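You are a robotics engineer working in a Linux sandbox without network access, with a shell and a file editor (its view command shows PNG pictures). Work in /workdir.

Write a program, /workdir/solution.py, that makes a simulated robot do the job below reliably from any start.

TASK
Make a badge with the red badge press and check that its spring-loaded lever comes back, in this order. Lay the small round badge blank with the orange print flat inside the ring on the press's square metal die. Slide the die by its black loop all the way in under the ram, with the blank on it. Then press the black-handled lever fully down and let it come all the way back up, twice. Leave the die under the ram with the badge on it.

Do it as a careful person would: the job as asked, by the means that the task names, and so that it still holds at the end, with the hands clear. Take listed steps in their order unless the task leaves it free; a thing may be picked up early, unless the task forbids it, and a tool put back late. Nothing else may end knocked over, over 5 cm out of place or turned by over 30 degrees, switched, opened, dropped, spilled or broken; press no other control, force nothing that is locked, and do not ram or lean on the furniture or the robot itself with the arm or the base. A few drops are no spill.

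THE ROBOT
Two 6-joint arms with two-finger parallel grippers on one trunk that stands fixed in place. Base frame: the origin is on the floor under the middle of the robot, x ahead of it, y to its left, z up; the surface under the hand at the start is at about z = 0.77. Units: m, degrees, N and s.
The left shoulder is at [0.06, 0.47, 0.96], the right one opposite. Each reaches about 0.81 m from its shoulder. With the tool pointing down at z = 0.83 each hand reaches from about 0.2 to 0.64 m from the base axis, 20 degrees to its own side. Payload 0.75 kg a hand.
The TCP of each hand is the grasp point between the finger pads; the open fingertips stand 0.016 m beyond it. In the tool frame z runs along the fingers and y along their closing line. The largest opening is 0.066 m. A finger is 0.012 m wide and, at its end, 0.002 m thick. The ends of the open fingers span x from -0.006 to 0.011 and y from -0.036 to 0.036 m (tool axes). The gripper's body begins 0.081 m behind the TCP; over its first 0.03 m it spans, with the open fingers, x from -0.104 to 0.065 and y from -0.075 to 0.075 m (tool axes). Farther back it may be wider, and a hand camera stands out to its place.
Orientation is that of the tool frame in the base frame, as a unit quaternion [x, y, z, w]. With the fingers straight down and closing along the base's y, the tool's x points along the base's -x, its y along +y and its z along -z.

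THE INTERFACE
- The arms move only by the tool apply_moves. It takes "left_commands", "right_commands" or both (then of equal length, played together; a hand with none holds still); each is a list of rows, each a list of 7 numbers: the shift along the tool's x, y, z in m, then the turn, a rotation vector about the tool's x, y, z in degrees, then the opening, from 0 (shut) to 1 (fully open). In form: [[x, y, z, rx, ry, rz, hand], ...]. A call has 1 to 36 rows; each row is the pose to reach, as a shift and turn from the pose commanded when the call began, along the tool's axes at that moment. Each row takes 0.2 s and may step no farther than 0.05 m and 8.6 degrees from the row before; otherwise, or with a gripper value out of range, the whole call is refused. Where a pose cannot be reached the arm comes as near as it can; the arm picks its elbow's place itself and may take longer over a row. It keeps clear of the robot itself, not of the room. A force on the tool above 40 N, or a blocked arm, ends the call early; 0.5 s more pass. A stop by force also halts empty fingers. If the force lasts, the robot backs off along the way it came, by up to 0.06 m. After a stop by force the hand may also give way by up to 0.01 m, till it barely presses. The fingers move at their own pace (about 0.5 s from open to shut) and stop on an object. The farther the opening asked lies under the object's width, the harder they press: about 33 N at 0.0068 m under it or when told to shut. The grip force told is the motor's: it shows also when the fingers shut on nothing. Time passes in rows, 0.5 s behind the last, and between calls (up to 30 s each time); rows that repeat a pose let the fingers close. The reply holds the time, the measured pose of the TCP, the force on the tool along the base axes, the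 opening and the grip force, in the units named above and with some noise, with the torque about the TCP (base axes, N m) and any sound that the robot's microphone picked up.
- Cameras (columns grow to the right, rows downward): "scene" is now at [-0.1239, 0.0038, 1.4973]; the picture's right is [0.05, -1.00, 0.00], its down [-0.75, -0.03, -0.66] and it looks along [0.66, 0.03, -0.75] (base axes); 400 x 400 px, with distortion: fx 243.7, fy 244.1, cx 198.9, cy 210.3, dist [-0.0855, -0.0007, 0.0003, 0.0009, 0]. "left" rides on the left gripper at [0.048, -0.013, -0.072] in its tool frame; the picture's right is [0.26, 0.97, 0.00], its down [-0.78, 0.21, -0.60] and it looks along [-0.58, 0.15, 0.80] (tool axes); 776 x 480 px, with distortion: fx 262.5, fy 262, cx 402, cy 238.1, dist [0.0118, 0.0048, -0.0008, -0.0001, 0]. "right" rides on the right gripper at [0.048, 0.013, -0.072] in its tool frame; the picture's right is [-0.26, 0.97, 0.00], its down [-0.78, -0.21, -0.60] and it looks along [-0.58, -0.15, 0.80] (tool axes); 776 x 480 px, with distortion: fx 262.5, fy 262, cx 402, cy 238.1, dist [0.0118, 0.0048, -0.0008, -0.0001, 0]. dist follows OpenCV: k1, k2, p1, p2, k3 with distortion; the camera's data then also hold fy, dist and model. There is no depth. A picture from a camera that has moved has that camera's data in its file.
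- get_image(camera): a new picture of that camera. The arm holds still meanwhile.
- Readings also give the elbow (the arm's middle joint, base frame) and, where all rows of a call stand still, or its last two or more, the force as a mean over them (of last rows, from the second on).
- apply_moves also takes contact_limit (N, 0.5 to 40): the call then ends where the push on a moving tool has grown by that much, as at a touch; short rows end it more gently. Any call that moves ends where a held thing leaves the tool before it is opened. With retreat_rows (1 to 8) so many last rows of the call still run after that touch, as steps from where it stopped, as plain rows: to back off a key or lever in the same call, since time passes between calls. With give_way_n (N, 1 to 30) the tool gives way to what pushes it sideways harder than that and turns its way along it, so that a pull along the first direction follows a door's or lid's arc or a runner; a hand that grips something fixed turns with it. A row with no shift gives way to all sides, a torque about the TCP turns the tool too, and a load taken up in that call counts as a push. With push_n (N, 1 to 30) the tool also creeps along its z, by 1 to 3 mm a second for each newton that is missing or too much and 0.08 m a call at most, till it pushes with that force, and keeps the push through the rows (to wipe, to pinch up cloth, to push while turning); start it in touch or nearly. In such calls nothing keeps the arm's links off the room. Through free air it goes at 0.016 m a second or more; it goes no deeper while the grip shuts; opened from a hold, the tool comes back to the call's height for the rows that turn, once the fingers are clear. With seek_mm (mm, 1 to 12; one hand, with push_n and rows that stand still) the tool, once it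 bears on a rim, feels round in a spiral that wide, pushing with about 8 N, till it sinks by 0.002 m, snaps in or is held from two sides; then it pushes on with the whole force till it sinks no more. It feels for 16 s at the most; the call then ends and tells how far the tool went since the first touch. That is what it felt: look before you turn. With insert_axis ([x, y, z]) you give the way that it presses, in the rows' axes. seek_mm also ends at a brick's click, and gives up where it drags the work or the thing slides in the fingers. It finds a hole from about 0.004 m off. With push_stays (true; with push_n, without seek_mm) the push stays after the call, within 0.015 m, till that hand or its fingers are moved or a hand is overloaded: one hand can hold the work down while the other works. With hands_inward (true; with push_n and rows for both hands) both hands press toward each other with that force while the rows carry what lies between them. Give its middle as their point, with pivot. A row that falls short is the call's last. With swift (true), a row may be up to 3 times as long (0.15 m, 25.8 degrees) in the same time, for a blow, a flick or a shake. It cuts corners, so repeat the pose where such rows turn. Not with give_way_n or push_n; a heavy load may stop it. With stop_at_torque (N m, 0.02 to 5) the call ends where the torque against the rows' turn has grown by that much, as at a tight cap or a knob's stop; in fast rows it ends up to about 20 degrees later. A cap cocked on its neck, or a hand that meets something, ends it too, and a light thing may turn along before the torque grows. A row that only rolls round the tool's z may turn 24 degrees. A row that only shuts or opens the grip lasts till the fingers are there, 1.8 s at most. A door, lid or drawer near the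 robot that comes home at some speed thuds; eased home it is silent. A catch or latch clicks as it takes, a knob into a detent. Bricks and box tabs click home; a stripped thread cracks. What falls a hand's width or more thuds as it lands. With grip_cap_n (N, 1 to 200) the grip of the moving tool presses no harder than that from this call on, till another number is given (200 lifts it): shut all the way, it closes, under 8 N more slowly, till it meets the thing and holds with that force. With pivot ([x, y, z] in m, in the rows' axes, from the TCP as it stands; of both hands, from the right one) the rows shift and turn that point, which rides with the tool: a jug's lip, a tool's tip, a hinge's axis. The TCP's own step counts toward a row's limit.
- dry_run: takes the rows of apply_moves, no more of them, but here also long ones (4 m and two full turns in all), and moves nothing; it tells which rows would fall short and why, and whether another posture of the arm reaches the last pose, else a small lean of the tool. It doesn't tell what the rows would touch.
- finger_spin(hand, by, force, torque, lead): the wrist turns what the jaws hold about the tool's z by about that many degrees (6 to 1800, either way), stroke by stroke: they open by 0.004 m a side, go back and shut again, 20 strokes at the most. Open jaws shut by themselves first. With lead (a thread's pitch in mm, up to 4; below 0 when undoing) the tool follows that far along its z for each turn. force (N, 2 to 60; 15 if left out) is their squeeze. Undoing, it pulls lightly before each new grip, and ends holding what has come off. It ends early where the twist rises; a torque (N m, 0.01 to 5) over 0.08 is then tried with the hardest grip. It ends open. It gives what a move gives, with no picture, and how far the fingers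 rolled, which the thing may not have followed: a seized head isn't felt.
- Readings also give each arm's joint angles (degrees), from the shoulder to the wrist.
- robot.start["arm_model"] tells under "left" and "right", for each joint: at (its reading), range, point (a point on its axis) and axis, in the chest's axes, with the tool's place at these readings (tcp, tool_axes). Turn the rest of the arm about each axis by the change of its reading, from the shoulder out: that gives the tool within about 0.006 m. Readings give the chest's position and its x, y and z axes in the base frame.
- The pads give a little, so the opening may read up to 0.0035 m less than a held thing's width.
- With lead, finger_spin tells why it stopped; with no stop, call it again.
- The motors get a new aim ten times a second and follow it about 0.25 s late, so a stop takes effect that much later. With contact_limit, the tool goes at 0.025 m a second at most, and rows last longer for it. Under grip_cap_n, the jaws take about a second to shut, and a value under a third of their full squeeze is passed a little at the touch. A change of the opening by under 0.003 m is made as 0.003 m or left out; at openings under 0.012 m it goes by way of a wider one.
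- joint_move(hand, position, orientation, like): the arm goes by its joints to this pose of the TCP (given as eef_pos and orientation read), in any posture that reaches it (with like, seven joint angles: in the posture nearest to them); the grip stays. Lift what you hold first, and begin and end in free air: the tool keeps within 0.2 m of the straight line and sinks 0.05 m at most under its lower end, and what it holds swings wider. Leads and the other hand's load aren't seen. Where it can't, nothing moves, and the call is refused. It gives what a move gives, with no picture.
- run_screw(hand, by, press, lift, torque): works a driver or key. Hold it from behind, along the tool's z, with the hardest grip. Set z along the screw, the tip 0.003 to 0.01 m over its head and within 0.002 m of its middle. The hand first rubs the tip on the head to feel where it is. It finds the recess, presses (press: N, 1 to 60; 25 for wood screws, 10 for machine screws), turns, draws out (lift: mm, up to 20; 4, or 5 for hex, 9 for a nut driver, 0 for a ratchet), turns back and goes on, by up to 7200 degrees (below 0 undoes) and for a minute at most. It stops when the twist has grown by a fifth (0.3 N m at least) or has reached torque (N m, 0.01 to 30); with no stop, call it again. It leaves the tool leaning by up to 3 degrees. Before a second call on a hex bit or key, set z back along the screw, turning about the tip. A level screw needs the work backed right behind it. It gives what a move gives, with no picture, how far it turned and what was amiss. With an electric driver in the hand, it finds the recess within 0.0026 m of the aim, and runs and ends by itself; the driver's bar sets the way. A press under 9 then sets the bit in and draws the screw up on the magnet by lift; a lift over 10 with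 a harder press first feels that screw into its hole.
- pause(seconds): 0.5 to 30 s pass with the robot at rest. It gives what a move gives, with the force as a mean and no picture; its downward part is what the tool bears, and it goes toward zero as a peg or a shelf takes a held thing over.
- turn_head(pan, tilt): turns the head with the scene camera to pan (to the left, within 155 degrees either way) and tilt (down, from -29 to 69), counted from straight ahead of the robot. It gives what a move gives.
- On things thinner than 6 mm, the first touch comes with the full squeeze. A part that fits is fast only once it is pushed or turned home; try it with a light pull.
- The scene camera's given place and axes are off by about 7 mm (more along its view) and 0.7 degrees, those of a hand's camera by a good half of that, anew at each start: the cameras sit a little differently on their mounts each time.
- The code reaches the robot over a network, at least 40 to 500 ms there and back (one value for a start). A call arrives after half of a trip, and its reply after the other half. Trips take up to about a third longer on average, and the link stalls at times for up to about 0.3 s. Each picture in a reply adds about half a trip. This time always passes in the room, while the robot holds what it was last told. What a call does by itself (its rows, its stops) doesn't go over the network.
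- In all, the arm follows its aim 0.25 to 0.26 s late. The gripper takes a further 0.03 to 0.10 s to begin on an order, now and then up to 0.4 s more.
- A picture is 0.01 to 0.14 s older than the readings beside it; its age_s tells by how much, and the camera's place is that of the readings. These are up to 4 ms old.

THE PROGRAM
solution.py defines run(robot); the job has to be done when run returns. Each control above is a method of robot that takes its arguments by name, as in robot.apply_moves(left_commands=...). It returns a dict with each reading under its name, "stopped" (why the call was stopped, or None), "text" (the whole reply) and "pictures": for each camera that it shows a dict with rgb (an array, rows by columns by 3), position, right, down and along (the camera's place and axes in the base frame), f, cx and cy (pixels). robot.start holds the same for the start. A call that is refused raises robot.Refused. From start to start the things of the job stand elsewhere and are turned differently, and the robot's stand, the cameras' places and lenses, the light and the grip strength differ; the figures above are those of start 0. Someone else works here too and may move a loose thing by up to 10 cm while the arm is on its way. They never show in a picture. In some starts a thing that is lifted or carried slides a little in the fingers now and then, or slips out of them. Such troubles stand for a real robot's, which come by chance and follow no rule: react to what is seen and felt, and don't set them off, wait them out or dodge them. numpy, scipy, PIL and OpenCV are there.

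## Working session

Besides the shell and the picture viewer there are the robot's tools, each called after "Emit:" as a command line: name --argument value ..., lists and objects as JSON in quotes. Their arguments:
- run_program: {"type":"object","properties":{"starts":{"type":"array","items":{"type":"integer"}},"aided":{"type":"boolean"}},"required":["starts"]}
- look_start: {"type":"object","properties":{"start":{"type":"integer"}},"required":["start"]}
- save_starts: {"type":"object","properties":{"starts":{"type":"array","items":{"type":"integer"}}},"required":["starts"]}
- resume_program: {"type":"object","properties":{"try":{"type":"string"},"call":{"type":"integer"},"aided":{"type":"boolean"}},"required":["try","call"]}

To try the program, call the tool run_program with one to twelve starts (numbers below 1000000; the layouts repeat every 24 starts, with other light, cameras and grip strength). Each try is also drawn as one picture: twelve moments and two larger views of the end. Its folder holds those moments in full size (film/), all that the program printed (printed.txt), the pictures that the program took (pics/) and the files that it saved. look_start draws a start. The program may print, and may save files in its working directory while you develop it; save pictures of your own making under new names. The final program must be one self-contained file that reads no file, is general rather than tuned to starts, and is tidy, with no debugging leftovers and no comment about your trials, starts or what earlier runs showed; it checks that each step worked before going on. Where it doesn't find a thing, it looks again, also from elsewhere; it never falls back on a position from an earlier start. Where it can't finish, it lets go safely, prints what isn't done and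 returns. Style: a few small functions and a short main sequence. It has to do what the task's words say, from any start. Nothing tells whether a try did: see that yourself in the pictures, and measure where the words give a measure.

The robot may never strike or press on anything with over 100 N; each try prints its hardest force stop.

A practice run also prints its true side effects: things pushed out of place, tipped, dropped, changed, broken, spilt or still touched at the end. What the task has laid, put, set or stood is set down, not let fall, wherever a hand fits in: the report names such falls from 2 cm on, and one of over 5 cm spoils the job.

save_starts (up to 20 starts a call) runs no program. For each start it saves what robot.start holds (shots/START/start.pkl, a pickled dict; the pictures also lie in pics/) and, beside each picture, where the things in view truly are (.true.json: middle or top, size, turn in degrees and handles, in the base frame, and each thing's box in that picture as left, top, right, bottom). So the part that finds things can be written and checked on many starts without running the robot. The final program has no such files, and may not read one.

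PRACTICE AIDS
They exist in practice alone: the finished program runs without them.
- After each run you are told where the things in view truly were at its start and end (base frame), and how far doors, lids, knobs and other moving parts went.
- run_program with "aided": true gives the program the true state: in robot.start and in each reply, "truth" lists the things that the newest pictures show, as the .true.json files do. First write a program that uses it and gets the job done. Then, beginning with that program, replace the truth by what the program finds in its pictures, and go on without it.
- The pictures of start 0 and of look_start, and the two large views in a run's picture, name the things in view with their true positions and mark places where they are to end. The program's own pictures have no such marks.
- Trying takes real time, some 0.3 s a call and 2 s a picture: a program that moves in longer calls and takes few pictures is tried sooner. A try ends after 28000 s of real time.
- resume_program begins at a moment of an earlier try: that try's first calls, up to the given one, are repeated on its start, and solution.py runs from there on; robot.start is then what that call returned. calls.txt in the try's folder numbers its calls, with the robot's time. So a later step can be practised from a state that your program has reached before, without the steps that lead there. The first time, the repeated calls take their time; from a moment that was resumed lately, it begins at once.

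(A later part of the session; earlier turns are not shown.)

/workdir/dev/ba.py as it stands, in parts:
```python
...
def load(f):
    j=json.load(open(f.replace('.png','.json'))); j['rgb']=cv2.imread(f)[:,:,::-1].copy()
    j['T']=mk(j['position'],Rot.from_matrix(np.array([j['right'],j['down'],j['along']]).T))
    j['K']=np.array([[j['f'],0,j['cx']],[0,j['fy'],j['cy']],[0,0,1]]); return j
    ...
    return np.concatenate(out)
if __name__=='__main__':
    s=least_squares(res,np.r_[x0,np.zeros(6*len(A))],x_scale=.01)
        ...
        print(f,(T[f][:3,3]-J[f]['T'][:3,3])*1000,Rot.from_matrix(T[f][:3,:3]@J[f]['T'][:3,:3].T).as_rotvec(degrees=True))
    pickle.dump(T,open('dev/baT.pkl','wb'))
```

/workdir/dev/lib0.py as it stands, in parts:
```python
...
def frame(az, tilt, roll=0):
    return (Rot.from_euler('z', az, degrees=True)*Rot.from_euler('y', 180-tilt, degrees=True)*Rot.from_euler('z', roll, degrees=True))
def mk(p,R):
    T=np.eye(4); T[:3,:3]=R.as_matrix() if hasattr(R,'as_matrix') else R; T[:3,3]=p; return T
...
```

```bash
cd /workdir; cat > dev/pressfit.py <<'E'
import sys; sys.path.insert(0,'dev')
from lib0 import *
from ba import load
from scipy.optimize import least_squares
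from scipy.ndimage import map_coordinates
import itertools
def unit(v): return v/np.linalg.norm(v,axis=-1,keepdims=True)
def rounded(a,b,rho,eye,outward,n):
    a,b=np.array(a,float),np.array(b,float)
    P=a+(b-a)*np.linspace(.08,.92,n)[:,None]; N=unit(np.cross(b-a,P-eye)); N*=np.sign(N@outward)[:,None]
    return P+rho*N,N,np.tile(unit(b-a),(n,1))
def box(lo,hi,rho,eye,axes,step,force=None):
    lo,hi=np.array(lo)+rho,np.array(hi)-rho; out=[]
    for k in axes:
        i,j=[a for a in range(3) if a!=k]
        for si,sj in itertools.product((-1,1),repeat=2):
            a=lo.copy(); a[i]=(lo,hi)[si>0][i]; a[j]=(lo,hi)[sj>0][j]; b=a.copy(); b[k]=hi[k]
            e=eye if force is None else force
            if (si*(e[i]-a[i])>0)!=(sj*(e[j]-a[j])>0):
                o=np.zeros(3); o[i]=si;o[j]=sj
                out.append(rounded(a,b,rho,eye,o,max(2,int((b[k]-a[k])/step))))
    return out
names='x0 x1 hy z0 rho die bx0 bx1 by bz br px0 px1 py0 py1 pz'.split()
v0=np.array([-.066,.174,.053,.001,.004,.0337,-.057,.164,.044,.023,.0047,.135,.173,.015,.027,.125])
def outline(v,eye,force=None):
    d=dict(zip(names,v)); out=[]
    out+=box((d['x0'],-d['hy'],d['z0']),(d['x1'],d['hy'],.02),d['rho'],eye,(0,1),.006,force)
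    h=d['die']; w=np.linspace(-.85,.85,14)[:,None]*h
    for n in([1,0,0],[0,1,0],[-1,0,0],[0,-1,0]):
        n=np.array(n,float); t=np.cross([0,0,1],n)
        out.append((n*h+w*t+[0,0,.036],np.tile(-n,(14,1)),np.tile(t,(14,1))))
    a=np.arange(8)*np.pi/4; n=np.c_[np.cos(a),np.sin(a),0*a]
    for x in(d['bx0'],d['bx1']):
        for y in(-d['by'],d['by']): out.append((n*d['br']+[x,y,d['bz']],-n,np.cross([0,0,1],n)))
    for s in(1,-1):
        y=sorted([s*d['py0'],s*d['py1']])
        out+=box((d['px0'],y[0],.045),(d['px1'],y[1],.10),.001,eye,(2,),.006,force)
    return [np.vstack(x) for x in zip(*out)]
def pix(j,C,P):
    Pc=(P-C[:3,3])@C[:3,:3]; return Pc[:,:2]/Pc[:,2:]*[j['f'],j['fy']]+[j['cx'],j['cy']]
def pn(j,C,P,N,Tn):
    uv=pix(j,C,P); t=unit(pix(j,C,P+1e-4*Tn)-uv); n=np.c_[t[:,1],-t[:,0]]
    n*=np.sign(((pix(j,C,P+1e-4*N)-uv)*n).sum(1))[:,None]; return uv,n
def samp(g,uv): return map_coordinates(g,[uv[...,1],uv[...,0]],order=1,mode='constant',cval=np.nan)
def prep(f):
    j=load(f); im=cv2.undistort(j['rgb'],j['K'],np.array(j['dist'],float)).astype(np.float32); j['im']=im
    b=cv2.GaussianBlur(im,(0,0),.7); r=np.log((b[...,0]+10)/(b[...,1]+10))
    dark=cv2.dilate((b.max(2)<62).astype(np.uint8),np.ones((3,3)))>0; r[dark]=np.nan; j['r']=r; return j
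def edges(g,uv,n,R):
    t=np.arange(-R-1,R+1.1,.5); pr=samp(g,uv[:,None]+t[None,:,None]*n[:,None]); gr=np.nan_to_num(pr[:,:-2]-pr[:,2:]); t=t[1:-1]
    k=gr.argmax(1); w=np.clip(gr-.5*gr.max(1)[:,None],0,None)*(np.abs(t[None]-t[k][:,None])<2.5); off=(w*t).sum(1)/(w.sum(1)+1e-9)
    return uv+off[:,None]*n,np.clip((gr.max(1)-.04)/.1,0,1)
if __name__=='__main__':
    T=pickle.load(open('dev/baT.pkl','rb')); O=mk([.47,0,.77],np.eye(3)); Oi=np.linalg.inv(O)
    J={f:prep(f) for f in T}; C={f:Oi@T[f] for f in T}; v=v0
    for R in(5,3,2,2):
        ob={}
        for f in J:
            uv,n=pn(J[f],C[f],*outline(v,C[f][:3,3])); ob[f]=(*edges(J[f]['r'],uv,n,R),n)
        def res(x):
            out=[(x[:16]-v0)/np.where(np.isin(names,['bx0','bx1']),.00002,.002)]
            for i,f in enumerate(J):
                e=x[16+6*i:22+6*i]; c=C[f]@mk(e[:3],Rot.from_rotvec(e[3:])); o,w,n=ob[f]
                out.append(((pix(J[f],c,outline(x[:16],c[:3,3],C[f][:3,3])[0][:0] if 0 else outl(x[:16],c,f))-o)*n).sum(1)*w/.4)
            return np.concatenate(out)
        def outl(vv,c,f): return outline(vv,c[:3,3],C[f][:3,3])[0]
        try: r=least_squares(res,np.r_[v,np.zeros(6*len(J))],x_scale=.001,loss='cauchy',max_nfev=15)
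        except ValueError as e: print(e); raise
        v=r.x[:16]
        for i,f in enumerate(J): e=r.x[16+6*i:22+6*i]; C[f]=C[f]@mk(e[:3],Rot.from_rotvec(e[3:]))
        print({k:round(float(a),4) for k,a in zip(names,v)})
    A=[]
    for f in J:
        j=J[f]; print(f,((O@C[f])[:3,3]-T[f][:3,3])*1000)
        c=cv2.resize(j['im'][0:400,220:580,::-1].astype(np.uint8),None,fx=2,fy=2,interpolation=cv2.INTER_CUBIC)
        P=outline(v,C[f][:3,3])[0]
        a=np.arange(24)*np.pi/12; ring=np.c_[np.cos(a),np.sin(a),0*a]
        for q in pix(j,C[f],P): cv2.circle(c,tuple(((q-[220,0]+.5)*2).astype(int)),1,(0,255,0),1)
        A.append(c[::-1,::-1])
    cv2.imwrite('m.png',np.vstack([np.hstack(A[i:i+3]) for i in range(0,6,3)]))
    pickle.dump(C,open('dev/C.pkl','wb'))
E
sed -i 's/max(2,int((b\[k\]-a\[k\])\/step))/(36,14,9)[k]/' dev/pressfit.py; time python3 dev/pressfit.py
```

```text
{'x0': -0.0686, 'x1': 0.1757, 'hy': 0.053, 'z0': 0.0058, 'rho': 0.0013, 'die': 0.0344, 'bx0': -0.057, 'bx1': 0.164, 'by': 0.0443, 'bz': 0.0232, 'br': 0.0046, 'px0': 0.136, 'px1': 0.1724, 'py0': 0.0146, 'py1': 0.0272, 'pz': 0.125}
{'x0': -0.0683, 'x1': 0.176, 'hy': 0.0529, 'z0': 0.0066, 'rho': 0.0, 'die': 0.0346, 'bx0': -0.057, 'bx1': 0.164, 'by': 0.0444, 'bz': 0.0236, 'br': 0.0046, 'px0': 0.136, 'px1': 0.1727, 'py0': 0.0147, 'py1': 0.0272, 'pz': 0.125}
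{'x0': -0.0683, 'x1': 0.1764, 'hy': 0.053, 'z0': 0.0065, 'rho': 0.0003, 'die': 0.0346, 'bx0': -0.057, 'bx1': 0.164, 'by': 0.0444, 'bz': 0.0236, 'br': 0.0046, 'px0': 0.1359, 'px1': 0.1727, 'py0': 0.0147, 'py1': 0.0272, 'pz': 0.125}
{'x0': -0.0683, 'x1': 0.1763, 'hy': 0.053, 'z0': 0.0066, 'rho': 0.0002, 'die': 0.0346, 'bx0': -0.057, 'bx1': 0.164, 'by': 0.0445, 'bz': 0.0236, 'br': 0.0046, 'px0': 0.1362, 'px1': 0.1728, 'py0': 0.0147, 'py1': 0.0272, 'pz': 0.125}
runs/003_start0/pics/004_left.png [0.2358 1.0939 1.4266]
runs/004_start0/pics/021_left.png [0.123  1.3873 1.1813]
runs/004_start0/pics/019_left.png [3.1007 1.8132 6.1181]
runs/004_start0/pics/015_left.png [2.1973 0.8058 0.8642]
runs/003_start0/pics/007_left.png [-1.6357  1.3709 -3.7792]
runs/003_start0/pics/009_left.png [-1.9402 -0.4646  1.5241]
real	0m13.337s
user	0m18.298s
sys	0m0.173s
```

View /workdir/m.png

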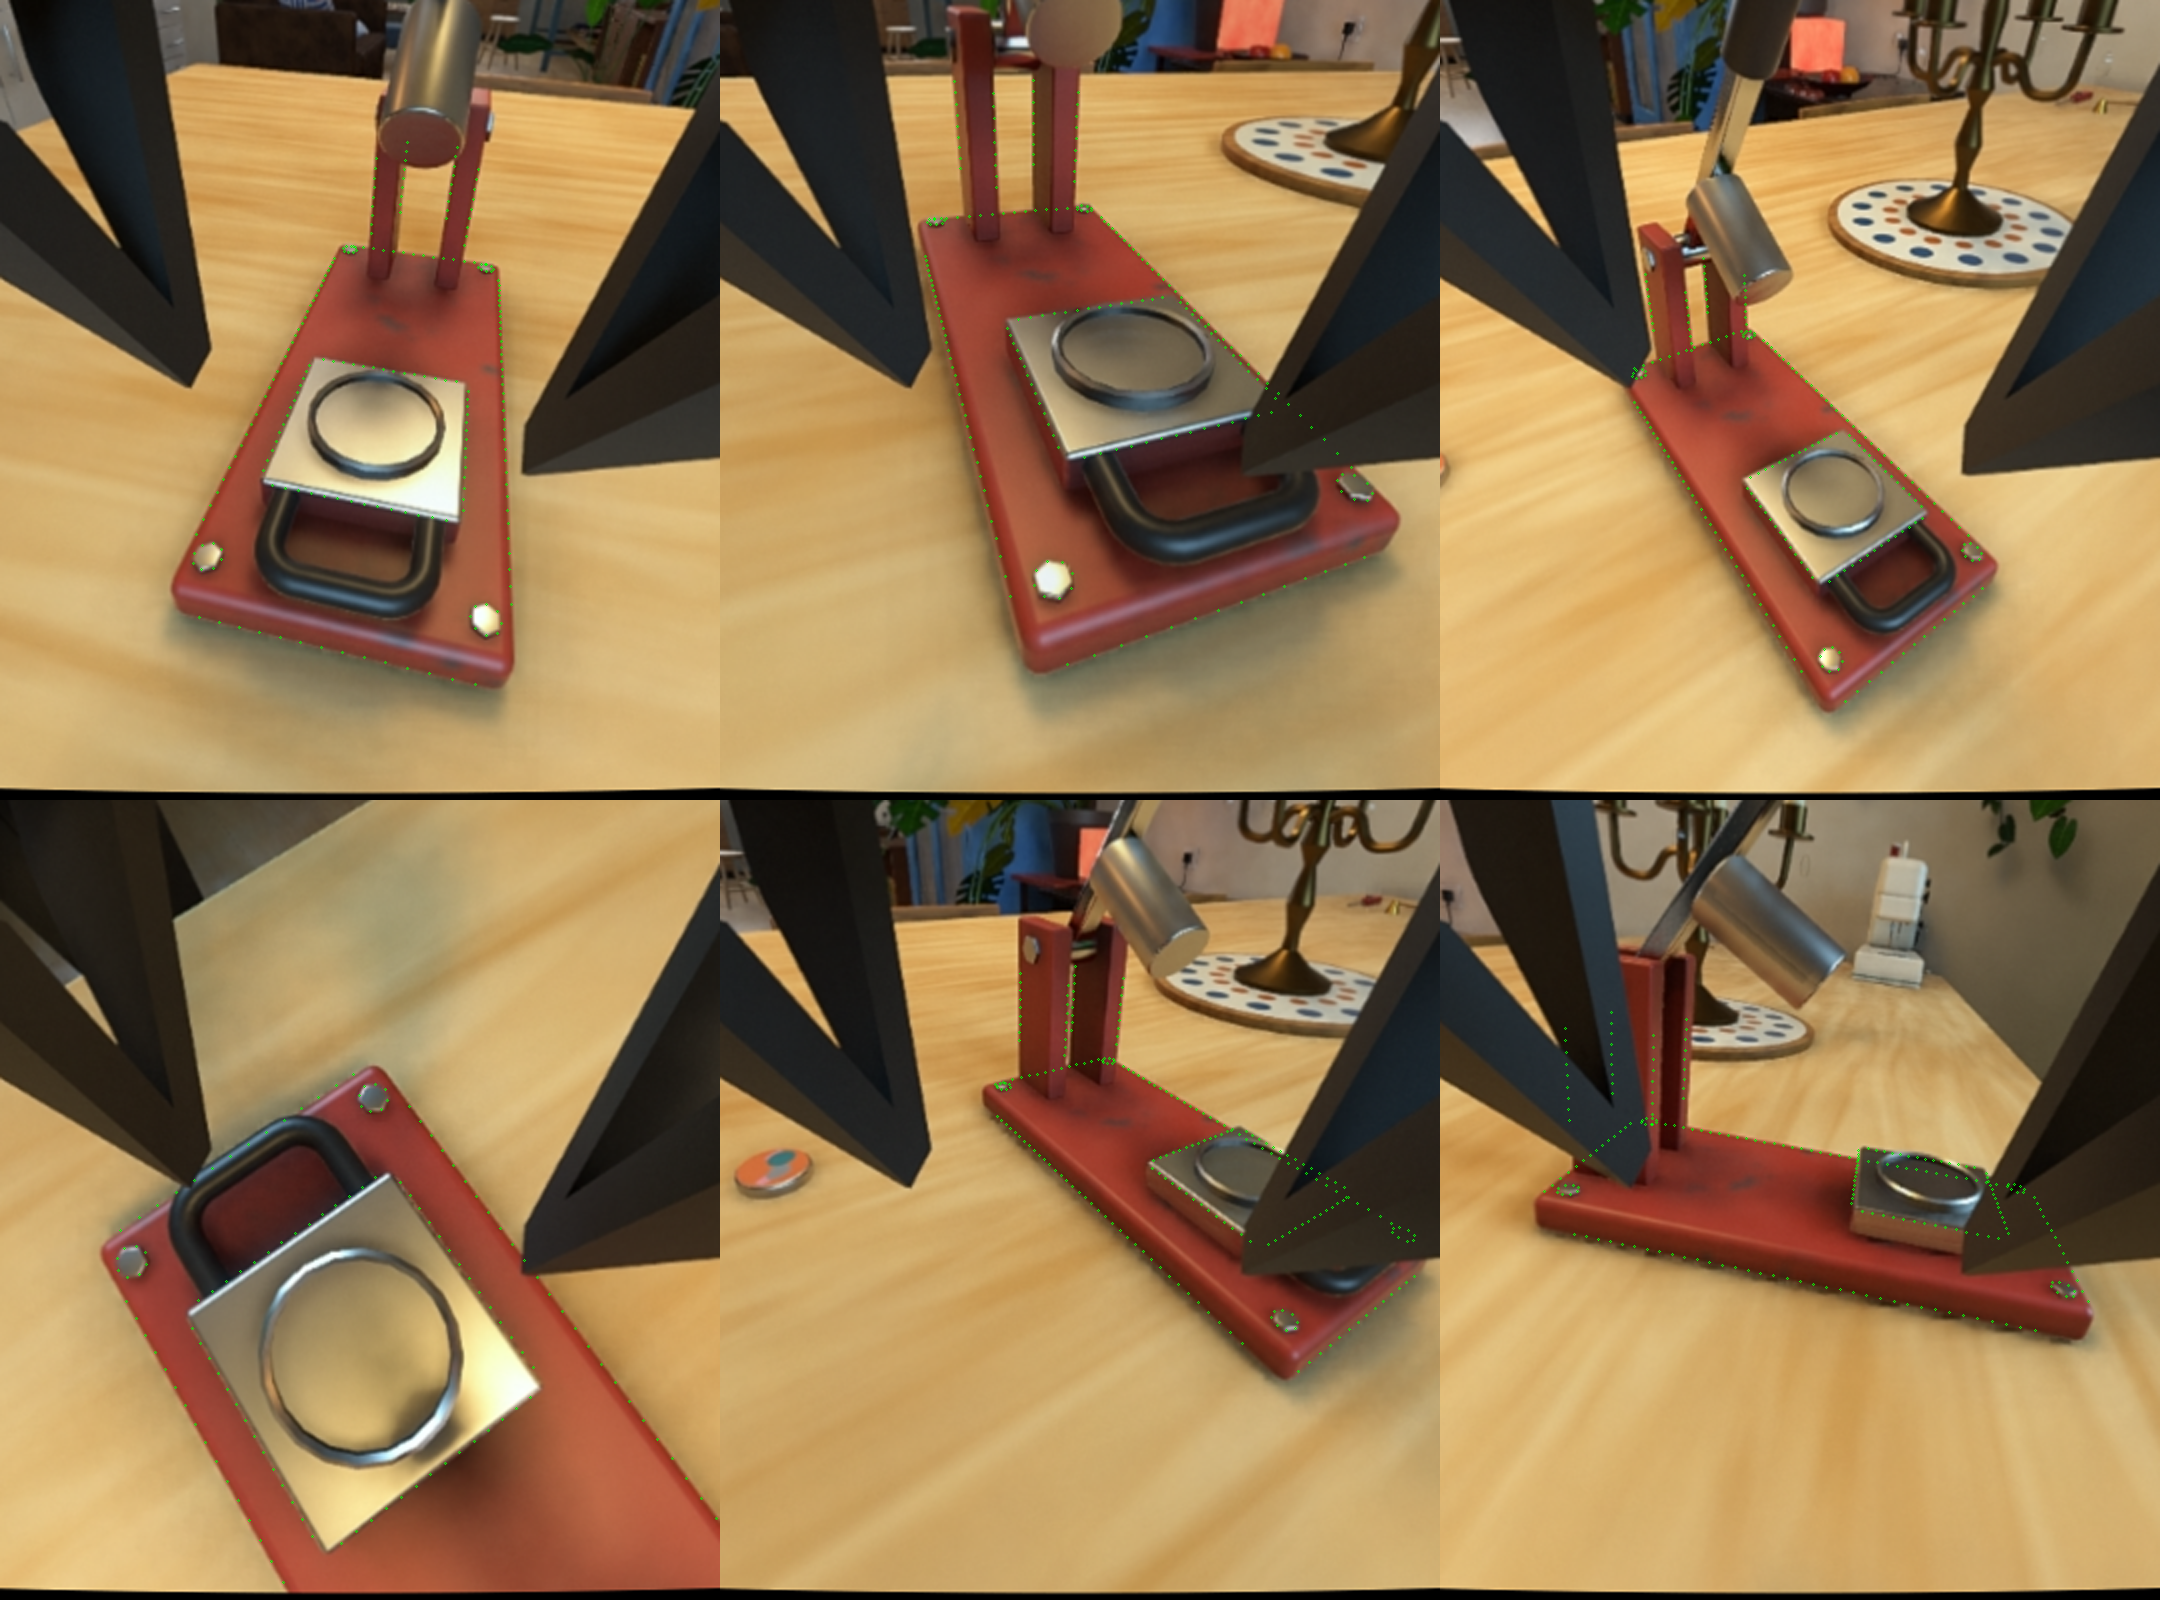

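```bash
cd /workdir; python3 - <<'E'
s=open('dev/pressfit.py').read()
s=s.replace("r=np.log((b[...,0]+10)/(b[...,1]+10))","w=np.median(b[b[...,1]>np.percentile(b[...,1],70)],0); r=(b[...,0]/w[0]-b[...,1]/w[1])*1.5")
s=s.replace("v0=np.array([-.066,.174,.053,.001,.004,.0337","v0=np.array([-.069,.178,.054,.001,.004,.034")
open('dev/pressfit.py','w').write(s)
E
python3 dev/pressfit.py; cat > dev/rect.py <<'E'
import sys; sys.path.insert(0,'dev')
from pressfit import *
C=pickle.load(open('dev/C.pkl','rb'))
def rect(f,o,ex,ey,w,h,s=1e-4):
    j=prep(f); g=np.stack(np.meshgrid(np.arange(w),np.arange(h)),-1).reshape(-1,2)
    P=np.array(o)+g[:,:1]*s*np.array(ex)+g[:,1:]*s*np.array(ey); uv=pix(j,C[f],P).reshape(h,w,2).astype(np.float32)
    im=cv2.remap(j['im'],uv[...,0],uv[...,1],cv2.INTER_CUBIC).clip(0,255).astype(np.uint8)[...,::-1].copy()
    st=int(round(.01/s)); im[::st,::4]=(0,255,0); im[::4,::st]=(0,255,0); return im
f='runs/004_start0/pics/015_left.png'
cv2.imwrite('c1.png',np.hstack([rect(f,(-.04,.04,.038),(1,0,0),(0,-1,0),800,800),rect(f,(-.08,.04,.028),(1,0,0),(0,-1,0),600,800)]))
cv2.imwrite('c2.png',np.hstack([rect('runs/003_start0/pics/009_left.png',(.2,0,.32),(-1,0,0),(0,0,-1),700,800,4e-4),rect('runs/004_start0/pics/019_left.png',(.2,0,.32),(-1,0,0),(0,0,-1),700,800,4e-4)]))
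E
python3 dev/rect.py
```

```text
{'x0': -0.0686, 'x1': 0.1766, 'hy': 0.0533, 'z0': 0.0054, 'rho': 0.0016, 'die': 0.0342, 'bx0': -0.057, 'bx1': 0.164, 'by': 0.0444, 'bz': 0.0228, 'br': 0.0044, 'px0': 0.1342, 'px1': 0.1729, 'py0': 0.0145, 'py1': 0.0274, 'pz': 0.125}
{'x0': -0.0683, 'x1': 0.1764, 'hy': 0.0531, 'z0': 0.0063, 'rho': 0.0, 'die': 0.0344, 'bx0': -0.057, 'bx1': 0.164, 'by': 0.0446, 'bz': 0.0231, 'br': 0.0045, 'px0': 0.134, 'px1': 0.1726, 'py0': 0.0145, 'py1': 0.0273, 'pz': 0.125}
{'x0': -0.0683, 'x1': 0.1766, 'hy': 0.0532, 'z0': 0.0063, 'rho': 0.0001, 'die': 0.0344, 'bx0': -0.057, 'bx1': 0.164, 'by': 0.0446, 'bz': 0.0232, 'br': 0.0045, 'px0': 0.1341, 'px1': 0.1727, 'py0': 0.0145, 'py1': 0.0273, 'pz': 0.125}
{'x0': -0.0683, 'x1': 0.1767, 'hy': 0.0532, 'z0': 0.0063, 'rho': 0.0002, 'die': 0.0344, 'bx0': -0.057, 'bx1': 0.164, 'by': 0.0446, 'bz': 0.0232, 'br': 0.0045, 'px0': 0.1341, 'px1': 0.1726, 'py0': 0.0145, 'py1': 0.0273, 'pz': 0.125}
runs/003_start0/pics/004_left.png [0.5589 1.1696 1.7075]
runs/004_start0/pics/021_left.png [0.1469 1.5737 0.5904]
runs/004_start0/pics/019_left.png [2.6802 3.5213 2.0355]
runs/004_start0/pics/015_left.png [2.0385 0.7139 0.8382]
runs/003_start0/pics/007_left.png [-0.4382  1.3688 -3.708 ]
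runs/003_start0/pics/009_left.png [-1.5101  0.1982  2.1102]
```

View /workdir/c1.png

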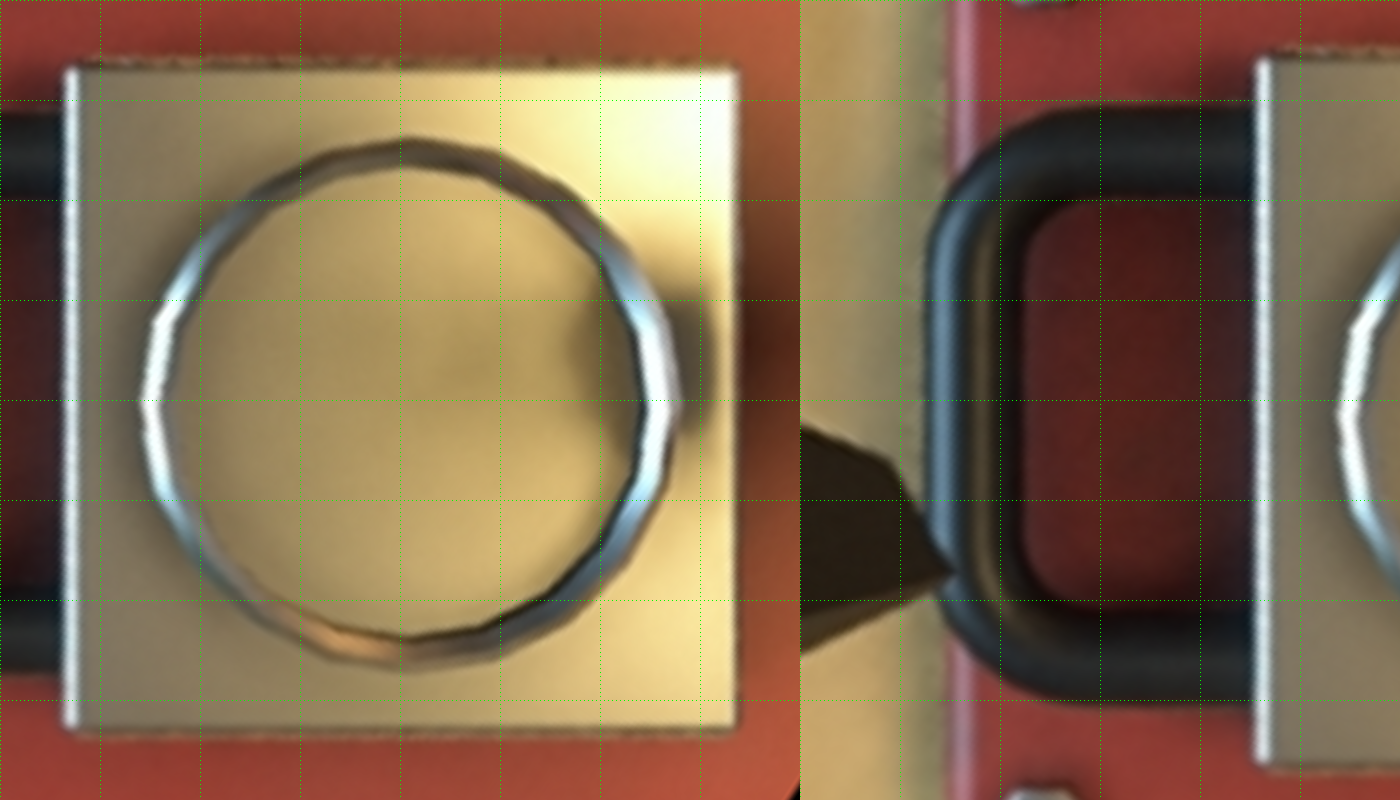

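View /workdir/c2.png

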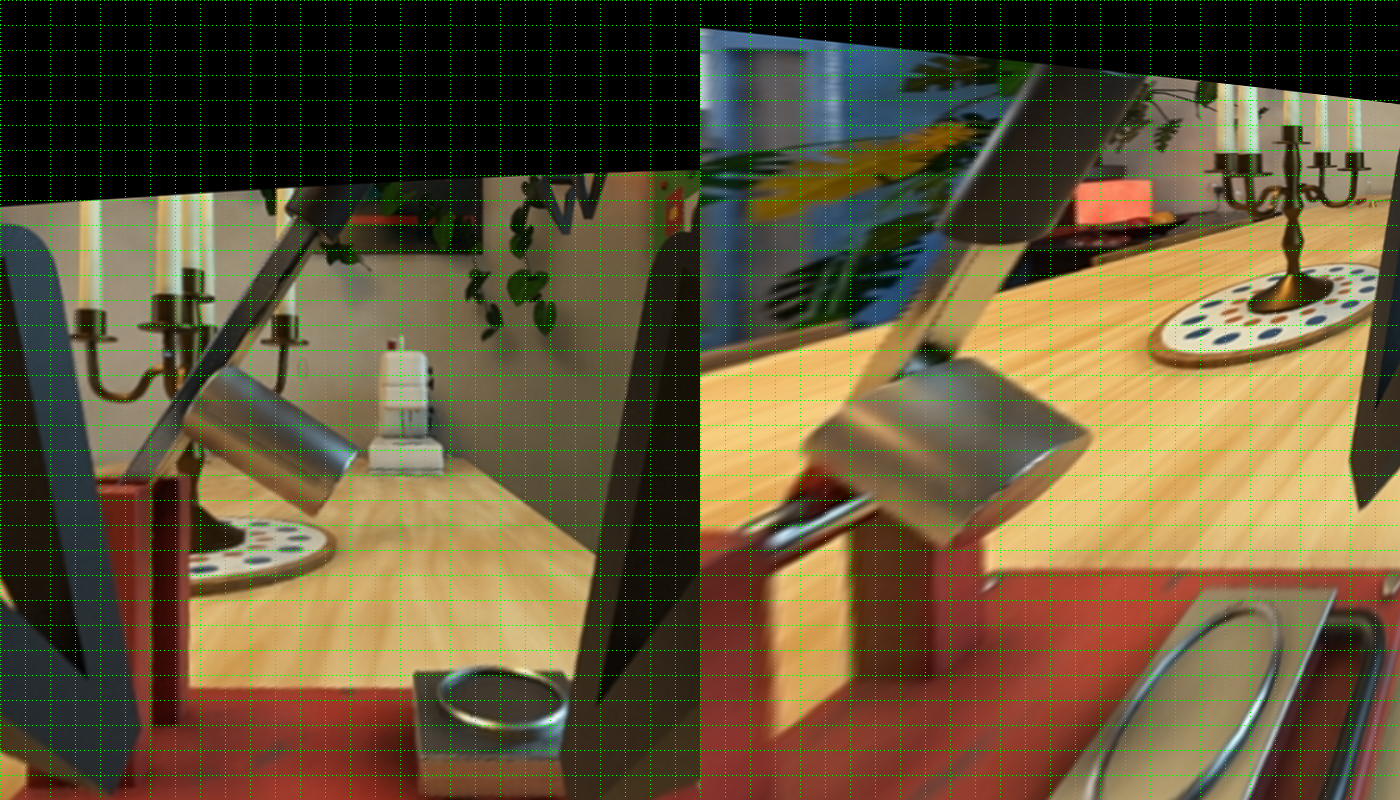

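```bash
cd /workdir; cat > dev/core.py <<'E'
import itertools

import cv2
import numpy as np
from scipy.ndimage import map_coordinates
from scipy.spatial.transform import Rotation

TABLE = 0.77
X, Y, Z = np.eye(3)

# The press, in its own frame: origin on the table under the middle of the drawn-out die, x along the slide.
BASE = ((-0.0683, -0.0532, 0.0063), (0.1766, 0.0532, 0.020))
POSTS = [((0.1341, y, 0.045), (0.1726, y + 0.0128, 0.100)) for y in (-0.0273, 0.0145)]
BOLTS = [(x, y, 0.0232) for x in (-0.057, 0.164) for y in (-0.0446, 0.0446)]
DIE_HALF, DIE_TOP, DIE_TRAVEL = 0.0344, 0.036, 0.095
PIVOT = np.array([0.155, 0.0, 0.110])
BLANK_RADIUS, BLANK_HEIGHT = 0.019, 0.007
GAP = 0.066
TIP = np.array([0.003, 0.0, 0.016])


class Trouble(Exception):
    """A step that could not be done."""


def unit(v):
    return v / np.linalg.norm(v, axis=-1, keepdims=True)


def pose(position=(0, 0, 0), turn=(0, 0, 0)):
    """4x4 pose from a position and a rotation matrix or vector."""
    result = np.eye(4)
    result[:3, :3] = turn if np.ndim(turn) == 2 else Rotation.from_rotvec(turn).as_matrix()
    result[:3, 3] = position
    return result


def apply(frame, points):
    return np.asarray(points) @ frame[:3, :3].T + frame[:3, 3]


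def turn_of(frame):
    return Rotation.from_matrix(frame[:3, :3]).as_rotvec()


inv = np.linalg.inv


def leaning(heading, lean, roll=180):
    """Hand axes with the fingers leaning from straight down toward a heading; at roll 180 the camera is on top."""
    return Rotation.from_euler("ZYZ", [heading, 180 - lean, roll], degrees=True).as_matrix()


# Outlines: rows of (point, direction along the edge, direction toward which the picture's value falls).

def line(start, end, outward, count):
    start, end = np.array(start, float), np.array(end, float)
    return [(start + (end - start) * s, unit(end - start), outward) for s in np.linspace(0.08, 0.92, count)]


def circle(centre, radius, count, sign=1):
    spokes = [np.array([np.cos(a), np.sin(a), 0]) for a in np.arange(count) * 2 * np.pi / count]
    return [(centre + radius * s, np.cross(Z, s), sign * s) for s in spokes]


def box_outline(box, eye, counts):
    """The edges of a box that bound it as seen from the eye, with so many points on those along x, y and z."""
    rows = []
    for axis, *sides in itertools.product(range(3), (0, 1), (0, 1)):
        start, end, outward = np.array(box[0]), np.array(box[1]), np.zeros(3)
        for other, side in zip(np.delete(range(3), axis), sides):
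            start[other] = end[other] = box[side][other]
            outward[other] = 2 * side - 1
        if np.sum(outward * (eye - start) > 0) == 1:
            rows += line(start, end, outward, counts[axis])
    return rows


def die_outline(slid):
    middle = np.array([slid, 0, DIE_TOP])
    return [row for side in (X, Y, -X, -Y) for row in line(
        middle + DIE_HALF * (side - np.cross(Z, side)), middle + DIE_HALF * (side + np.cross(Z, side)), -side, 14)]


def press_outline(eye, slid=None):
    rows = box_outline(BASE, eye, (36, 14, 0))
    rows += [row for post in POSTS for row in box_outline(post, eye, (0, 0, 8))]
    rows += [row for bolt in BOLTS for row in circle(bolt, 0.0045, 8, -1)]
    return rows if slid is None else rows + die_outline(slid)


def finger_outline(gap):
    """The edges of both fingertips, in the tool's frame."""
    rows = []
    for side in (1, -1):
        near, far = (np.array([x, side * gap / 2, TIP[2]]) for x in (0.0078, -0.0018))
        back = near + side * 0.0026 * Y
        rows += line(back, back + 0.025 * np.array([0.213, side * 0.401, -1]), -X, 12)
        rows += line(near, far, -Z, 8)
        rows += line(far, far + 0.04 * np.array([-0.351, side * 0.094, -1]), X, 14)
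    return rows


def sample(image, pixels):
    return map_coordinates(image, [pixels[..., 1], pixels[..., 0]], order=1, cval=np.nan)


class View:
    """An undistorted picture with colours relative to the tabletop's, and its camera's place as read."""

    def __init__(self, picture):
        self.focal = np.array([picture["f"], picture.get("fy", picture["f"])])
        self.centre = np.array([picture["cx"], picture["cy"]])
        self.place = pose(picture["position"], Rotation.from_matrix(
            np.column_stack([picture[axis] for axis in ("right", "down", "along")])).as_rotvec())
        lens = np.array([[self.focal[0], 0, self.centre[0]], [0, self.focal[1], self.centre[1]], [0, 0, 1]])
        rgb = cv2.undistort(np.ascontiguousarray(picture["rgb"]), lens, np.array(picture.get("dist", [0.0] * 5), float))
        rgb = cv2.GaussianBlur(rgb.astype(np.float32), (0, 0), 0.7)
        warm = rgb[..., 1] - rgb[..., 2] / 2
        self.rgb = rgb / np.median(rgb[warm >= np.percentile(warm, 85)], axis=0)
        red = self.rgb[..., 0] - self.rgb[..., 1]
        dark = (self.rgb[..., 0] < 0.36) & (red < 0.06)
        self.red = np.where(cv2.dilate(dark.astype(np.uint8), np.ones((3, 3))), np.nan, red)

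    def pixels(self, points):
        """Pixels of points given in the camera's frame."""
        return points[..., :2] / np.maximum(points[..., 2:], 1e-3) * self.focal + self.centre

    def project(self, frame, outline):
        """An outline's points in the camera's frame, their pixels and their normals in the picture."""
        points, along, outward = (np.array(column, float) for column in zip(*outline))
        pixels = self.pixels(apply(frame, points))
        along = unit(self.pixels(apply(frame, points + 1e-4 * along)) - pixels)
        normals = along[:, ::-1] * (1, -1)
        outward = self.pixels(apply(frame, points + 1e-4 * outward)) - pixels
        return apply(frame, points), pixels, normals * np.sign(np.sum(normals * outward, 1, keepdims=True))

    def plan(self, image, frame, half, step):
        """The image as it lies on the xy plane of a frame (given in the camera's), and the points of its cells."""
        axis = np.arange(-half, half + step / 2, step)
        points = np.stack(np.meshgrid(axis, axis, [0.0], indexing="ij"), -1)[:, :, 0]
        pixels = self.pixels(apply(frame, points)).astype(np.float32)
        return cv2.remap(image, pixels, None, cv2.INTER_LINEAR, borderValue=(np.nan,) * 4), points


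def contrast(image, pixels, normals, width=3):
    """How clearly, from -1 to 1, the image falls across each point of an outline."""
    return np.nan_to_num(np.clip((sample(image, pixels - width * normals) - sample(image, pixels + width * normals)) / 0.2, -1, 1))


def nearest_edges(image, pixels, normals, reach):
    """The steepest fall of the image along each normal, and how much to trust it."""
    steps = np.arange(-reach - 1, reach + 1.1, 0.5)
    profile = sample(image, pixels[:, None] + steps[:, None] * normals[:, None])
    fall, steps = np.nan_to_num(profile[:, :-2] - profile[:, 2:]), steps[1:-1]
    peak = fall.max(1)
    share = np.clip(fall - peak[:, None] / 2, 0, None) * (np.abs(steps - steps[fall.argmax(1), None]) < 2.5)
    return pixels + (share @ steps / (share.sum(1) + 1e-9))[:, None] * normals, np.clip((peak - 0.02) / 0.04, 0, 1)


def fit(view, image, outline, guess, spread, search, about=np.eye(4)):
    """Lays an outline on the image's edges. Gives its frame in the camera's and how many of its points found an edge.

    spread: how far the guess may be off (3 shifts, 3 turns, in the frame `about`); search: the same in pixels."""
    def moved(x):
        return about @ pose(x[:3], x[3:]) @ inv(about) @ guess

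    def solve(x, targets, normals, weights, points):
        local = apply(inv(moved(x)), points)
        here = view.pixels(points)
        slopes = np.column_stack([np.sum((view.pixels(apply(moved(x + d), local)) - here) * normals, 1) / 1e-5
                                  for d in 1e-5 * np.eye(6)])
        prior = np.diag(np.array(spread) ** -2.0)
        misses = np.sum((targets - here) * normals, 1)
        return x + np.linalg.solve(slopes.T * weights @ slopes + prior, slopes.T * weights @ misses - prior @ x)

    points, pixels, normals = view.project(guess, outline)
    shifts = np.array(list(itertools.product(range(-search, search + 1, 2), repeat=2)))
    shift = shifts[contrast(image, pixels + shifts[:, None], normals).sum(1).argmax()]
    seen = np.isfinite(sample(image, pixels + shift))
    x = solve(np.zeros(6), pixels + shift, normals, 0.05 * seen, points)
    for reach in (8, 8, 6, 5, 4, 3, 2, 2, 2):
        points, pixels, normals = view.project(moved(x), outline)
        targets, trust = nearest_edges(image, pixels, normals, min(reach, search))
        misses = np.linalg.norm(targets - pixels, axis=1)
        x = solve(x, targets, normals, trust / (1 + (3 * misses / reach) ** 2) / reach, points)
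    return moved(x), float(np.sum(trust * (misses < 1)))


def spot_press(view):
    """The press's frame in the base frame, from a camera whose place is well known, or None."""
    step, best = 0.004, (0, None)
    cells = np.stack(np.meshgrid(*[np.arange(-40, 41) * step] * 2, indexing="ij"), -1)
    area = pose((0.6, 0, TABLE + BASE[1][2]))
    red, points = view.plan(view.red, inv(view.place) @ area, 0.6, step)
    red = np.clip(np.nan_to_num(red), 0, 0.25)
    middle = np.mean(BASE, 0) * X
    for yaw in np.radians(np.arange(-60, 61, 5)):
        x, y = np.moveaxis(cells @ pose(turn=yaw * Z)[:2, :2] + middle[:2], -1, 0)
        shape = (BASE[0][0] < x) & (x < BASE[1][0]) & (abs(y) < BASE[1][1]) & ((abs(x - 0.01) > DIE_HALF) | (abs(y) > DIE_HALF))
        _, score, _, (column, row) = cv2.minMaxLoc(cv2.matchTemplate(red, shape.astype(np.float32), cv2.TM_CCOEFF_NORMED))
        if score > best[0]:
            best = score, pose(apply(area, points[row + 40, column + 40]) - BASE[1][2] * Z, yaw * Z) @ pose(-middle)
    if best[0] < 0.5:
        return None
    guess = inv(view.place) @ best[1]
    found, _ = fit(view, view.red, press_outline(inv(guess)[:3, 3], 0), guess, (0.01, 0.01, 1e-5, 1e-5, 1e-5, 0.1), 2, guess)
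    print('spot', best[0], _)
    return view.place @ found
E
cat > dev/t1.py <<'E'
import sys; sys.path.insert(0,'dev')
from core import *
import pickle,json,time
np.set_printoptions(precision=4,suppress=True,linewidth=200)
for s in range(24):
    d=pickle.load(open(f'shots/{s}/start.pkl','rb')); t=[x for x in json.load(open(f'shots/{s}/pics/000_scene.true.json'))['things'] if 'top' in x][0]['top']
    t0=time.time(); P=spot_press(View(d['pictures']['scene']))
    print(s,((P[:3,3]-t)*1000).round(1),np.degrees(turn_of(P)).round(1),round(time.time()-t0,2))
E
python3 dev/t1.py | paste - -
```

```text
spot 0.842166543006897 190.01507568359375	0 [-14.8  10.6 -36. ] [0.  0.  0.3] 0.07
spot 0.8402527570724487 192.32640075683594	1 [-19.5  -5.7 -36. ] [-0.  -0.   0.7] 0.06
spot 0.8444695472717285 186.43507385253906	2 [  6.7   6.3 -36. ] [-0.  -0.   0.3] 0.06
spot 0.8227871656417847 166.32818603515625	3 [  0.1   3.3 -36. ] [ 0.  -0.  -0.5] 0.07
spot 0.8172881603240967 171.5896759033203	4 [  9.2  -6.9 -36. ] [-0.  -0.   0.1] 0.06
spot 0.8318045139312744 181.1190185546875	5 [  2.5  -0.9 -36. ] [-0.  -0.   0.7] 0.06
spot 0.8232653141021729 186.40367126464844	6 [  4.2   3.2 -36. ] [ 0.  -0.   0.3] 0.06
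spot 0.7861382365226746 159.43783569335938	7 [ 10.3  -2.9 -36. ] [ 0.  -0.  -0.7] 0.06
spot 0.8020459413528442 182.52633666992188	8 [ 21.1  -9.6 -36. ] [ 0.  -0.  -0.3] 0.06
spot 0.8388342261314392 178.34703063964844	9 [-10.6   8.3 -36. ] [ 0.  -0.  -0.4] 0.06
spot 0.847463071346283 178.43267822265625	10 [-15.7   1.2 -36. ] [ 0.   0.  -0.6] 0.06
spot 0.8339157700538635 170.32484436035156	11 [ -1.8  14.  -36. ] [ 0.  -0.   0.2] 0.06
spot 0.8439503908157349 189.83067321777344	12 [ -8.1   7.2 -36. ] [ 0. -0.  0.] 0.06
spot 0.8261273503303528 179.2975311279297	13 [  6.7  -8.  -36. ] [-0.  -0.  -0.3] 0.06
spot 0.8468124866485596 180.32516479492188	14 [  8.8  -2.4 -36. ] [-0.  -0.   0.3] 0.06
spot 0.8291501402854919 182.72015380859375	15 [ -1.4  -1.9 -36. ] [ 0.  -0.  -0.2] 0.06
spot 0.8334484696388245 173.43710327148438	16 [ -7.7   2.2 -36. ] [ 0.  -0.   0.3] 0.06
spot 0.7957719564437866 146.90216064453125	17 [ 10.9  -4.4 -36. ] [-0.  -0.  -0.3] 0.06
spot 0.8298620581626892 179.49468994140625	18 [ 21.3  15.3 -36. ] [ 0. -0.  0.] 0.06
spot 0.8179324269294739 170.67457580566406	19 [ 12.2  -4.8 -36. ] [ 0.  -0.  -0.7] 0.07
spot 0.8263464570045471 175.3579559326172	20 [ -9.3  -0.6 -36. ] [-0.  -0.   0.8] 0.06
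spot 0.8245728015899658 182.4320068359375	21 [  4.5  18.5 -36. ] [ 0.  -0.   0.1] 0.06
spot 0.8435466289520264 172.2477264404297	22 [-16.3  -0.7 -36. ] [ 0.   0.  -0.4] 0.06
spot 0.825880229473114 184.3590850830078	23 [ -0.7   4.9 -36. ] [ 0.  -0.   0.2] 0.06
```

```bash
cd /workdir; sed -i "/print('spot'/d" dev/core.py; cat > dev/arm.py <<'E'


class Chain:
    """The kinematics of one arm."""
    JOINTS = [0, 1, 3, 4, 5, 6]

    def __init__(self, start, side):
        model, chest = start["arm_model"][side], np.array(start["chest position"])
        self.rest = np.radians(model["at"])[self.JOINTS]
        self.limits = np.radians(model["range"])[self.JOINTS]
        self.points = np.array(model["point"])[self.JOINTS] + chest
        self.axes = unit(np.array(model["axis"])[self.JOINTS])
        self.tool = pose(model["tcp"] + chest, Rotation.from_matrix(np.transpose(model["tool_axes"])).as_rotvec())

    def forward(self, angles):
        """The tool's pose, and how it changes with each joint."""
        frame, joints = np.eye(4), []
        for point, axis, angle in zip(self.points, self.axes, angles - self.rest):
            joints.append((apply(frame, point), frame[:3, :3] @ axis))
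            frame = frame @ pose(point, axis * angle) @ pose(-point)
        frame = frame @ self.tool
        return frame, np.column_stack([np.r_[np.cross(axis, frame[:3, 3] - point), axis] for point, axis in joints])

    def inverse(self, goal, angles):
        """The joint angles for a pose that lie nearest to the given ones."""
        for _ in range(50):
            frame, slopes = self.forward(angles)
            miss = np.r_[goal[:3, 3] - frame[:3, 3], turn_of(goal @ inv(frame))]
            if np.abs(miss).max() < 1e-6:
                return angles
            step = np.linalg.solve(slopes.T @ slopes + 1e-6 * np.eye(6), slopes.T @ miss)
            angles = angles + step * min(1, 0.3 / np.abs(step).max())
        raise Trouble("a pose is out of reach")


def between(start, goal, step, degrees):
    """Evenly spaced poses that lead from start to goal."""
    shift, turn = goal[:3, 3] - start[:3, 3], turn_of(inv(start) @ goal)
    count = int(max(np.linalg.norm(shift) / step, np.degrees(np.linalg.norm(turn)) / degrees)) + 1
    return [pose(s * shift) @ start @ pose(turn=s * turn) for s in np.arange(1, count + 1) / count]


class Arm:
    """Moves the fingertips to true poses, allowing for the joints' friction and for what the readings get wrong."""

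    def __init__(self, robot, side):
        self.robot, self.side, self.chain = robot, side, Chain(robot.start, side)
        self.lead = np.radians([[-0.2, -2.2, -0.55, -0.25, -0.4, -0.2], [0.2, -0.35, 0.0, 0.1, 0.25, 0.25]])
        self.turn_error, self.shift_error = np.eye(4), np.zeros(3)
        self.opening, self.mount = 1.0, None
        self.note(robot.start)
        self.aim = self.angles

    def note(self, reply):
        self.reply = reply
        tool = pose(reply[self.side + "_eef_pos"], Rotation.from_quat(reply[self.side + "_orientation"]).as_rotvec())
        self.read = tool @ pose(TIP)
        self.angles = self.chain.inverse(tool, np.radians(reply[self.side + "_joint angles"])[Chain.JOINTS])
        self.gap = reply[self.side + "_finger_gap"]

    @property
    def tips(self):
        """Where the point between the fingertips truly is, with the tool's axes."""
        return pose(self.read[:3, 3] + self.shift_error, (self.turn_error @ self.read)[:3, :3])

    def correct(self, tips):
        self.turn_error = pose(turn=tips[:3, :3] @ self.read[:3, :3].T)
        self.shift_error = tips[:3, 3] - self.read[:3, 3]

    def as_read(self, tips):
        """The tool's reading when the fingertips are truly at that pose."""
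        return pose(tips[:3, 3] - self.shift_error, (inv(self.turn_error) @ tips)[:3, :3]) @ pose(-TIP)

    def send(self, aims, **options):
        """Plays joint aims as rows."""
        before = inv(self.chain.forward(self.aim)[0])
        steps = [before @ self.chain.forward(aim)[0] for aim in aims]
        rows = [np.r_[step[:3, 3], np.degrees(turn_of(step)), self.opening].tolist() for step in steps]
        self.note(self.robot.apply_moves(**{self.side + "_commands": rows}, **options))
        self.aim = aims[-1]
        log('move', dict(side=self.side, aim=self.aim, angles=self.angles, reply={k: v for k, v in self.reply.items() if k not in ('pictures',)}, tips=self.tips))
        if self.reply["stopped"]:
            print('STOPPED', self.reply['text'])
            self.aim = self.angles
        return not self.reply["stopped"]

    def move(self, *goals, step=0.02, degrees=6, learn=True):
        """Goes through poses in straight lines. Each joint is aimed ahead by what its friction takes."""
        path = [p for leg in zip((self.tips,) + goals, goals) for p in between(*leg, step, degrees)]
        aims, aim, turned, angles, first = [], self.aim, self.angles, self.angles, self.angles
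        rising = np.zeros(6, int)
        for tips in path:
            angles = self.chain.inverse(self.as_read(tips), angles)
            going = np.abs(angles - turned) > np.radians(0.08)
            rising = np.where(going, angles > turned, rising)
            aim = np.where(going, angles + self.lead[rising, range(6)], aim)
            turned = np.where(going, angles, turned)
            aims.append(aim)
        for start in range(0, len(aims), 36):
            if not self.send(aims[start:start + 36]):
                return False
        if learn:
            asked = np.abs(angles - first) > np.radians(0.08)
            self.lead[rising, range(6)] += asked * np.clip(0.5 * (angles - self.angles), -0.005, 0.005)
        return True

    def settle(self, goal, within=0.0015, tries=8):
        for i in range(tries):
            miss = np.linalg.norm(goal[:3, 3] - self.tips[:3, 3])
            if miss < within:
                break
            self.move(goal, step=0.01)
            print('   settle', ((self.tips - goal)[:3, 3] * 1000).round(1), np.degrees(turn_of(self.tips @ inv(goal))).round(1))

    def grip(self, gap, **options):
        self.opening = min(1.0, gap / GAP)
        self.send([self.aim] * 4, **options)

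    def swing(self, goal, like):
        """Goes by the joints through free air, into the posture nearest to the given one."""
        tool = self.as_read(goal)
        self.aim = self.chain.inverse(tool, np.radians(like))
        self.note(self.robot.joint_move(hand=self.side, position=tool[:3, 3].tolist(),
                                        orientation=Rotation.from_matrix(tool[:3, :3]).as_quat().tolist(),
                                        like=np.insert(np.degrees(self.aim), 2, 0).tolist()))

    def look(self):
        picture = self.robot.get_image(camera=self.side)
        log('look', dict(side=self.side, picture=picture['pictures'][self.side], truth=picture.get('truth'), read=self.read, tips=self.tips, mount=self.mount, gap=self.gap, angles=self.angles))
        return View(picture["pictures"][self.side])

    def calibrate(self):
        """Finds how the camera sits on the hand, from the open fingers in its picture."""
        view = self.look()
        given = inv(view.place) @ self.read @ pose(-TIP)
        fits = [fit(view, -view.rgb[..., 0], finger_outline(GAP), pose(depth * Z) @ given,
                    (0.005, 0.005, 0.008, 0.004, 0.004, 0.004), 36) for depth in (-0.008, 0, 0.008)]
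        tool, count = max(fits, key=lambda found: found[1])
        print('calib', [round(f[1]) for f in fits], (tool - given)[:3, 3] * 1000)
        self.mount = inv(tool @ pose(TIP))

    @property
    def camera(self):
        return self.tips @ self.mount

    def sight(self, press, slid=0.0, search=30):
        """Corrects the hand's pose by a look at the press."""
        view = self.look()
        guess = inv(self.camera) @ press
        found, count = fit(view, view.red, press_outline(inv(guess)[:3, 3], slid), guess, (0.02,) * 3 + (0.06,) * 3, search)
        old = self.tips
        self.correct(press @ inv(found) @ inv(self.mount))
        print('sight', round(count), 'tips', apply(inv(press), self.tips[:3, 3]) * 1000, 'jump', ((self.tips - old)[:3, 3] * 1000).round(1), 'shift', (self.shift_error * 1000).round(1), 'turn', np.degrees(turn_of(self.turn_error)).round(1))
        log('sight', dict(found=found, count=count, tips=self.tips, press=press, slid=slid))
        return view
E
cat > dev/dbg.py <<'E'


import pickle
np.set_printoptions(precision=2, suppress=True, linewidth=200)
LOG = []
def log(kind, data):
    LOG.append((kind, data))
def run(robot):
    try:
        main(robot)
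    finally:
        pickle.dump(LOG, open('log.pkl', 'wb'))
E
cat > dev/exp.py <<'E'


def bearing(p):
    return np.degrees(np.arctan2(p[1] - 0.47, p[0] - 0.06))

def truth(robot, name):
    return [t for t in robot.get_image(camera='scene')['truth'] if t['name'] == name]

def main(robot):
    press = spot_press(View(robot.start['pictures']['scene']))
    T = robot.start['truth']
    die = np.array([t for t in T if 'top' in t][0]['top'])
    blank = np.array([t for t in T if t['name'] == 'badge blank'][0]['centre'])
    blank = apply(press, blank - die + [0, 0, DIE_TOP]); blank[2] = TABLE
    arm = Arm(robot, 'left')
    ring = apply(press, [0, 0, DIE_TOP])
    Rr = leaning(bearing(ring) - 15, 34); Rb = leaning(bearing(blank) - 15, 34)
    like = (45, 25, 75, 10, 45, 160)
    arm.swing(pose(apply(press, [-0.06, 0.13, 0.20]), Rr), like)
    print(np.degrees(arm.angles))
    arm.calibrate()
    arm.sight(press, search=50)
    arm.move(pose(apply(press, [-0.02, 0.06, 0.12]), Rr)); arm.sight(press)
    arm.move(pose(blank + 0.10 * Z, Rb)); print(np.degrees(arm.angles)); arm.look()
    arm.grip(0.056)
    arm.settle(pose(blank + 0.035 * Z, Rb)); arm.look()
    arm.settle(pose(blank + 0.015 * Z, Rb)); arm.look()
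    robot.get_image(camera='scene')
    print(np.degrees(arm.lead))
    arm.move(pose(blank + 0.08 * Z, Rb), pose(ring + 0.05 * Z, Rr)); arm.sight(press)
    arm.grip(0.038)
    arm.settle(pose(ring + 0.025 * Z, Rr)); arm.sight(press)
    arm.settle(pose(ring + 0.012 * Z, Rr)); arm.sight(press)
    arm.settle(pose(ring + 0.012 * Z, Rr), 0.0007); arm.sight(press)
    for z in (0.006, 0.003, 0, -0.003, -0.006, -0.009):
        arm.move(pose(ring + z * Z, Rr), learn=False); print(z, arm.reply['left_ft_force']); arm.sight(press)
    arm.move(pose(ring + 0.05 * Z, Rr)); arm.sight(press)
    print(np.degrees(arm.lead))
E
cat dev/core.py dev/arm.py dev/exp.py dev/dbg.py > solution.py
```

```text
(no output)
```

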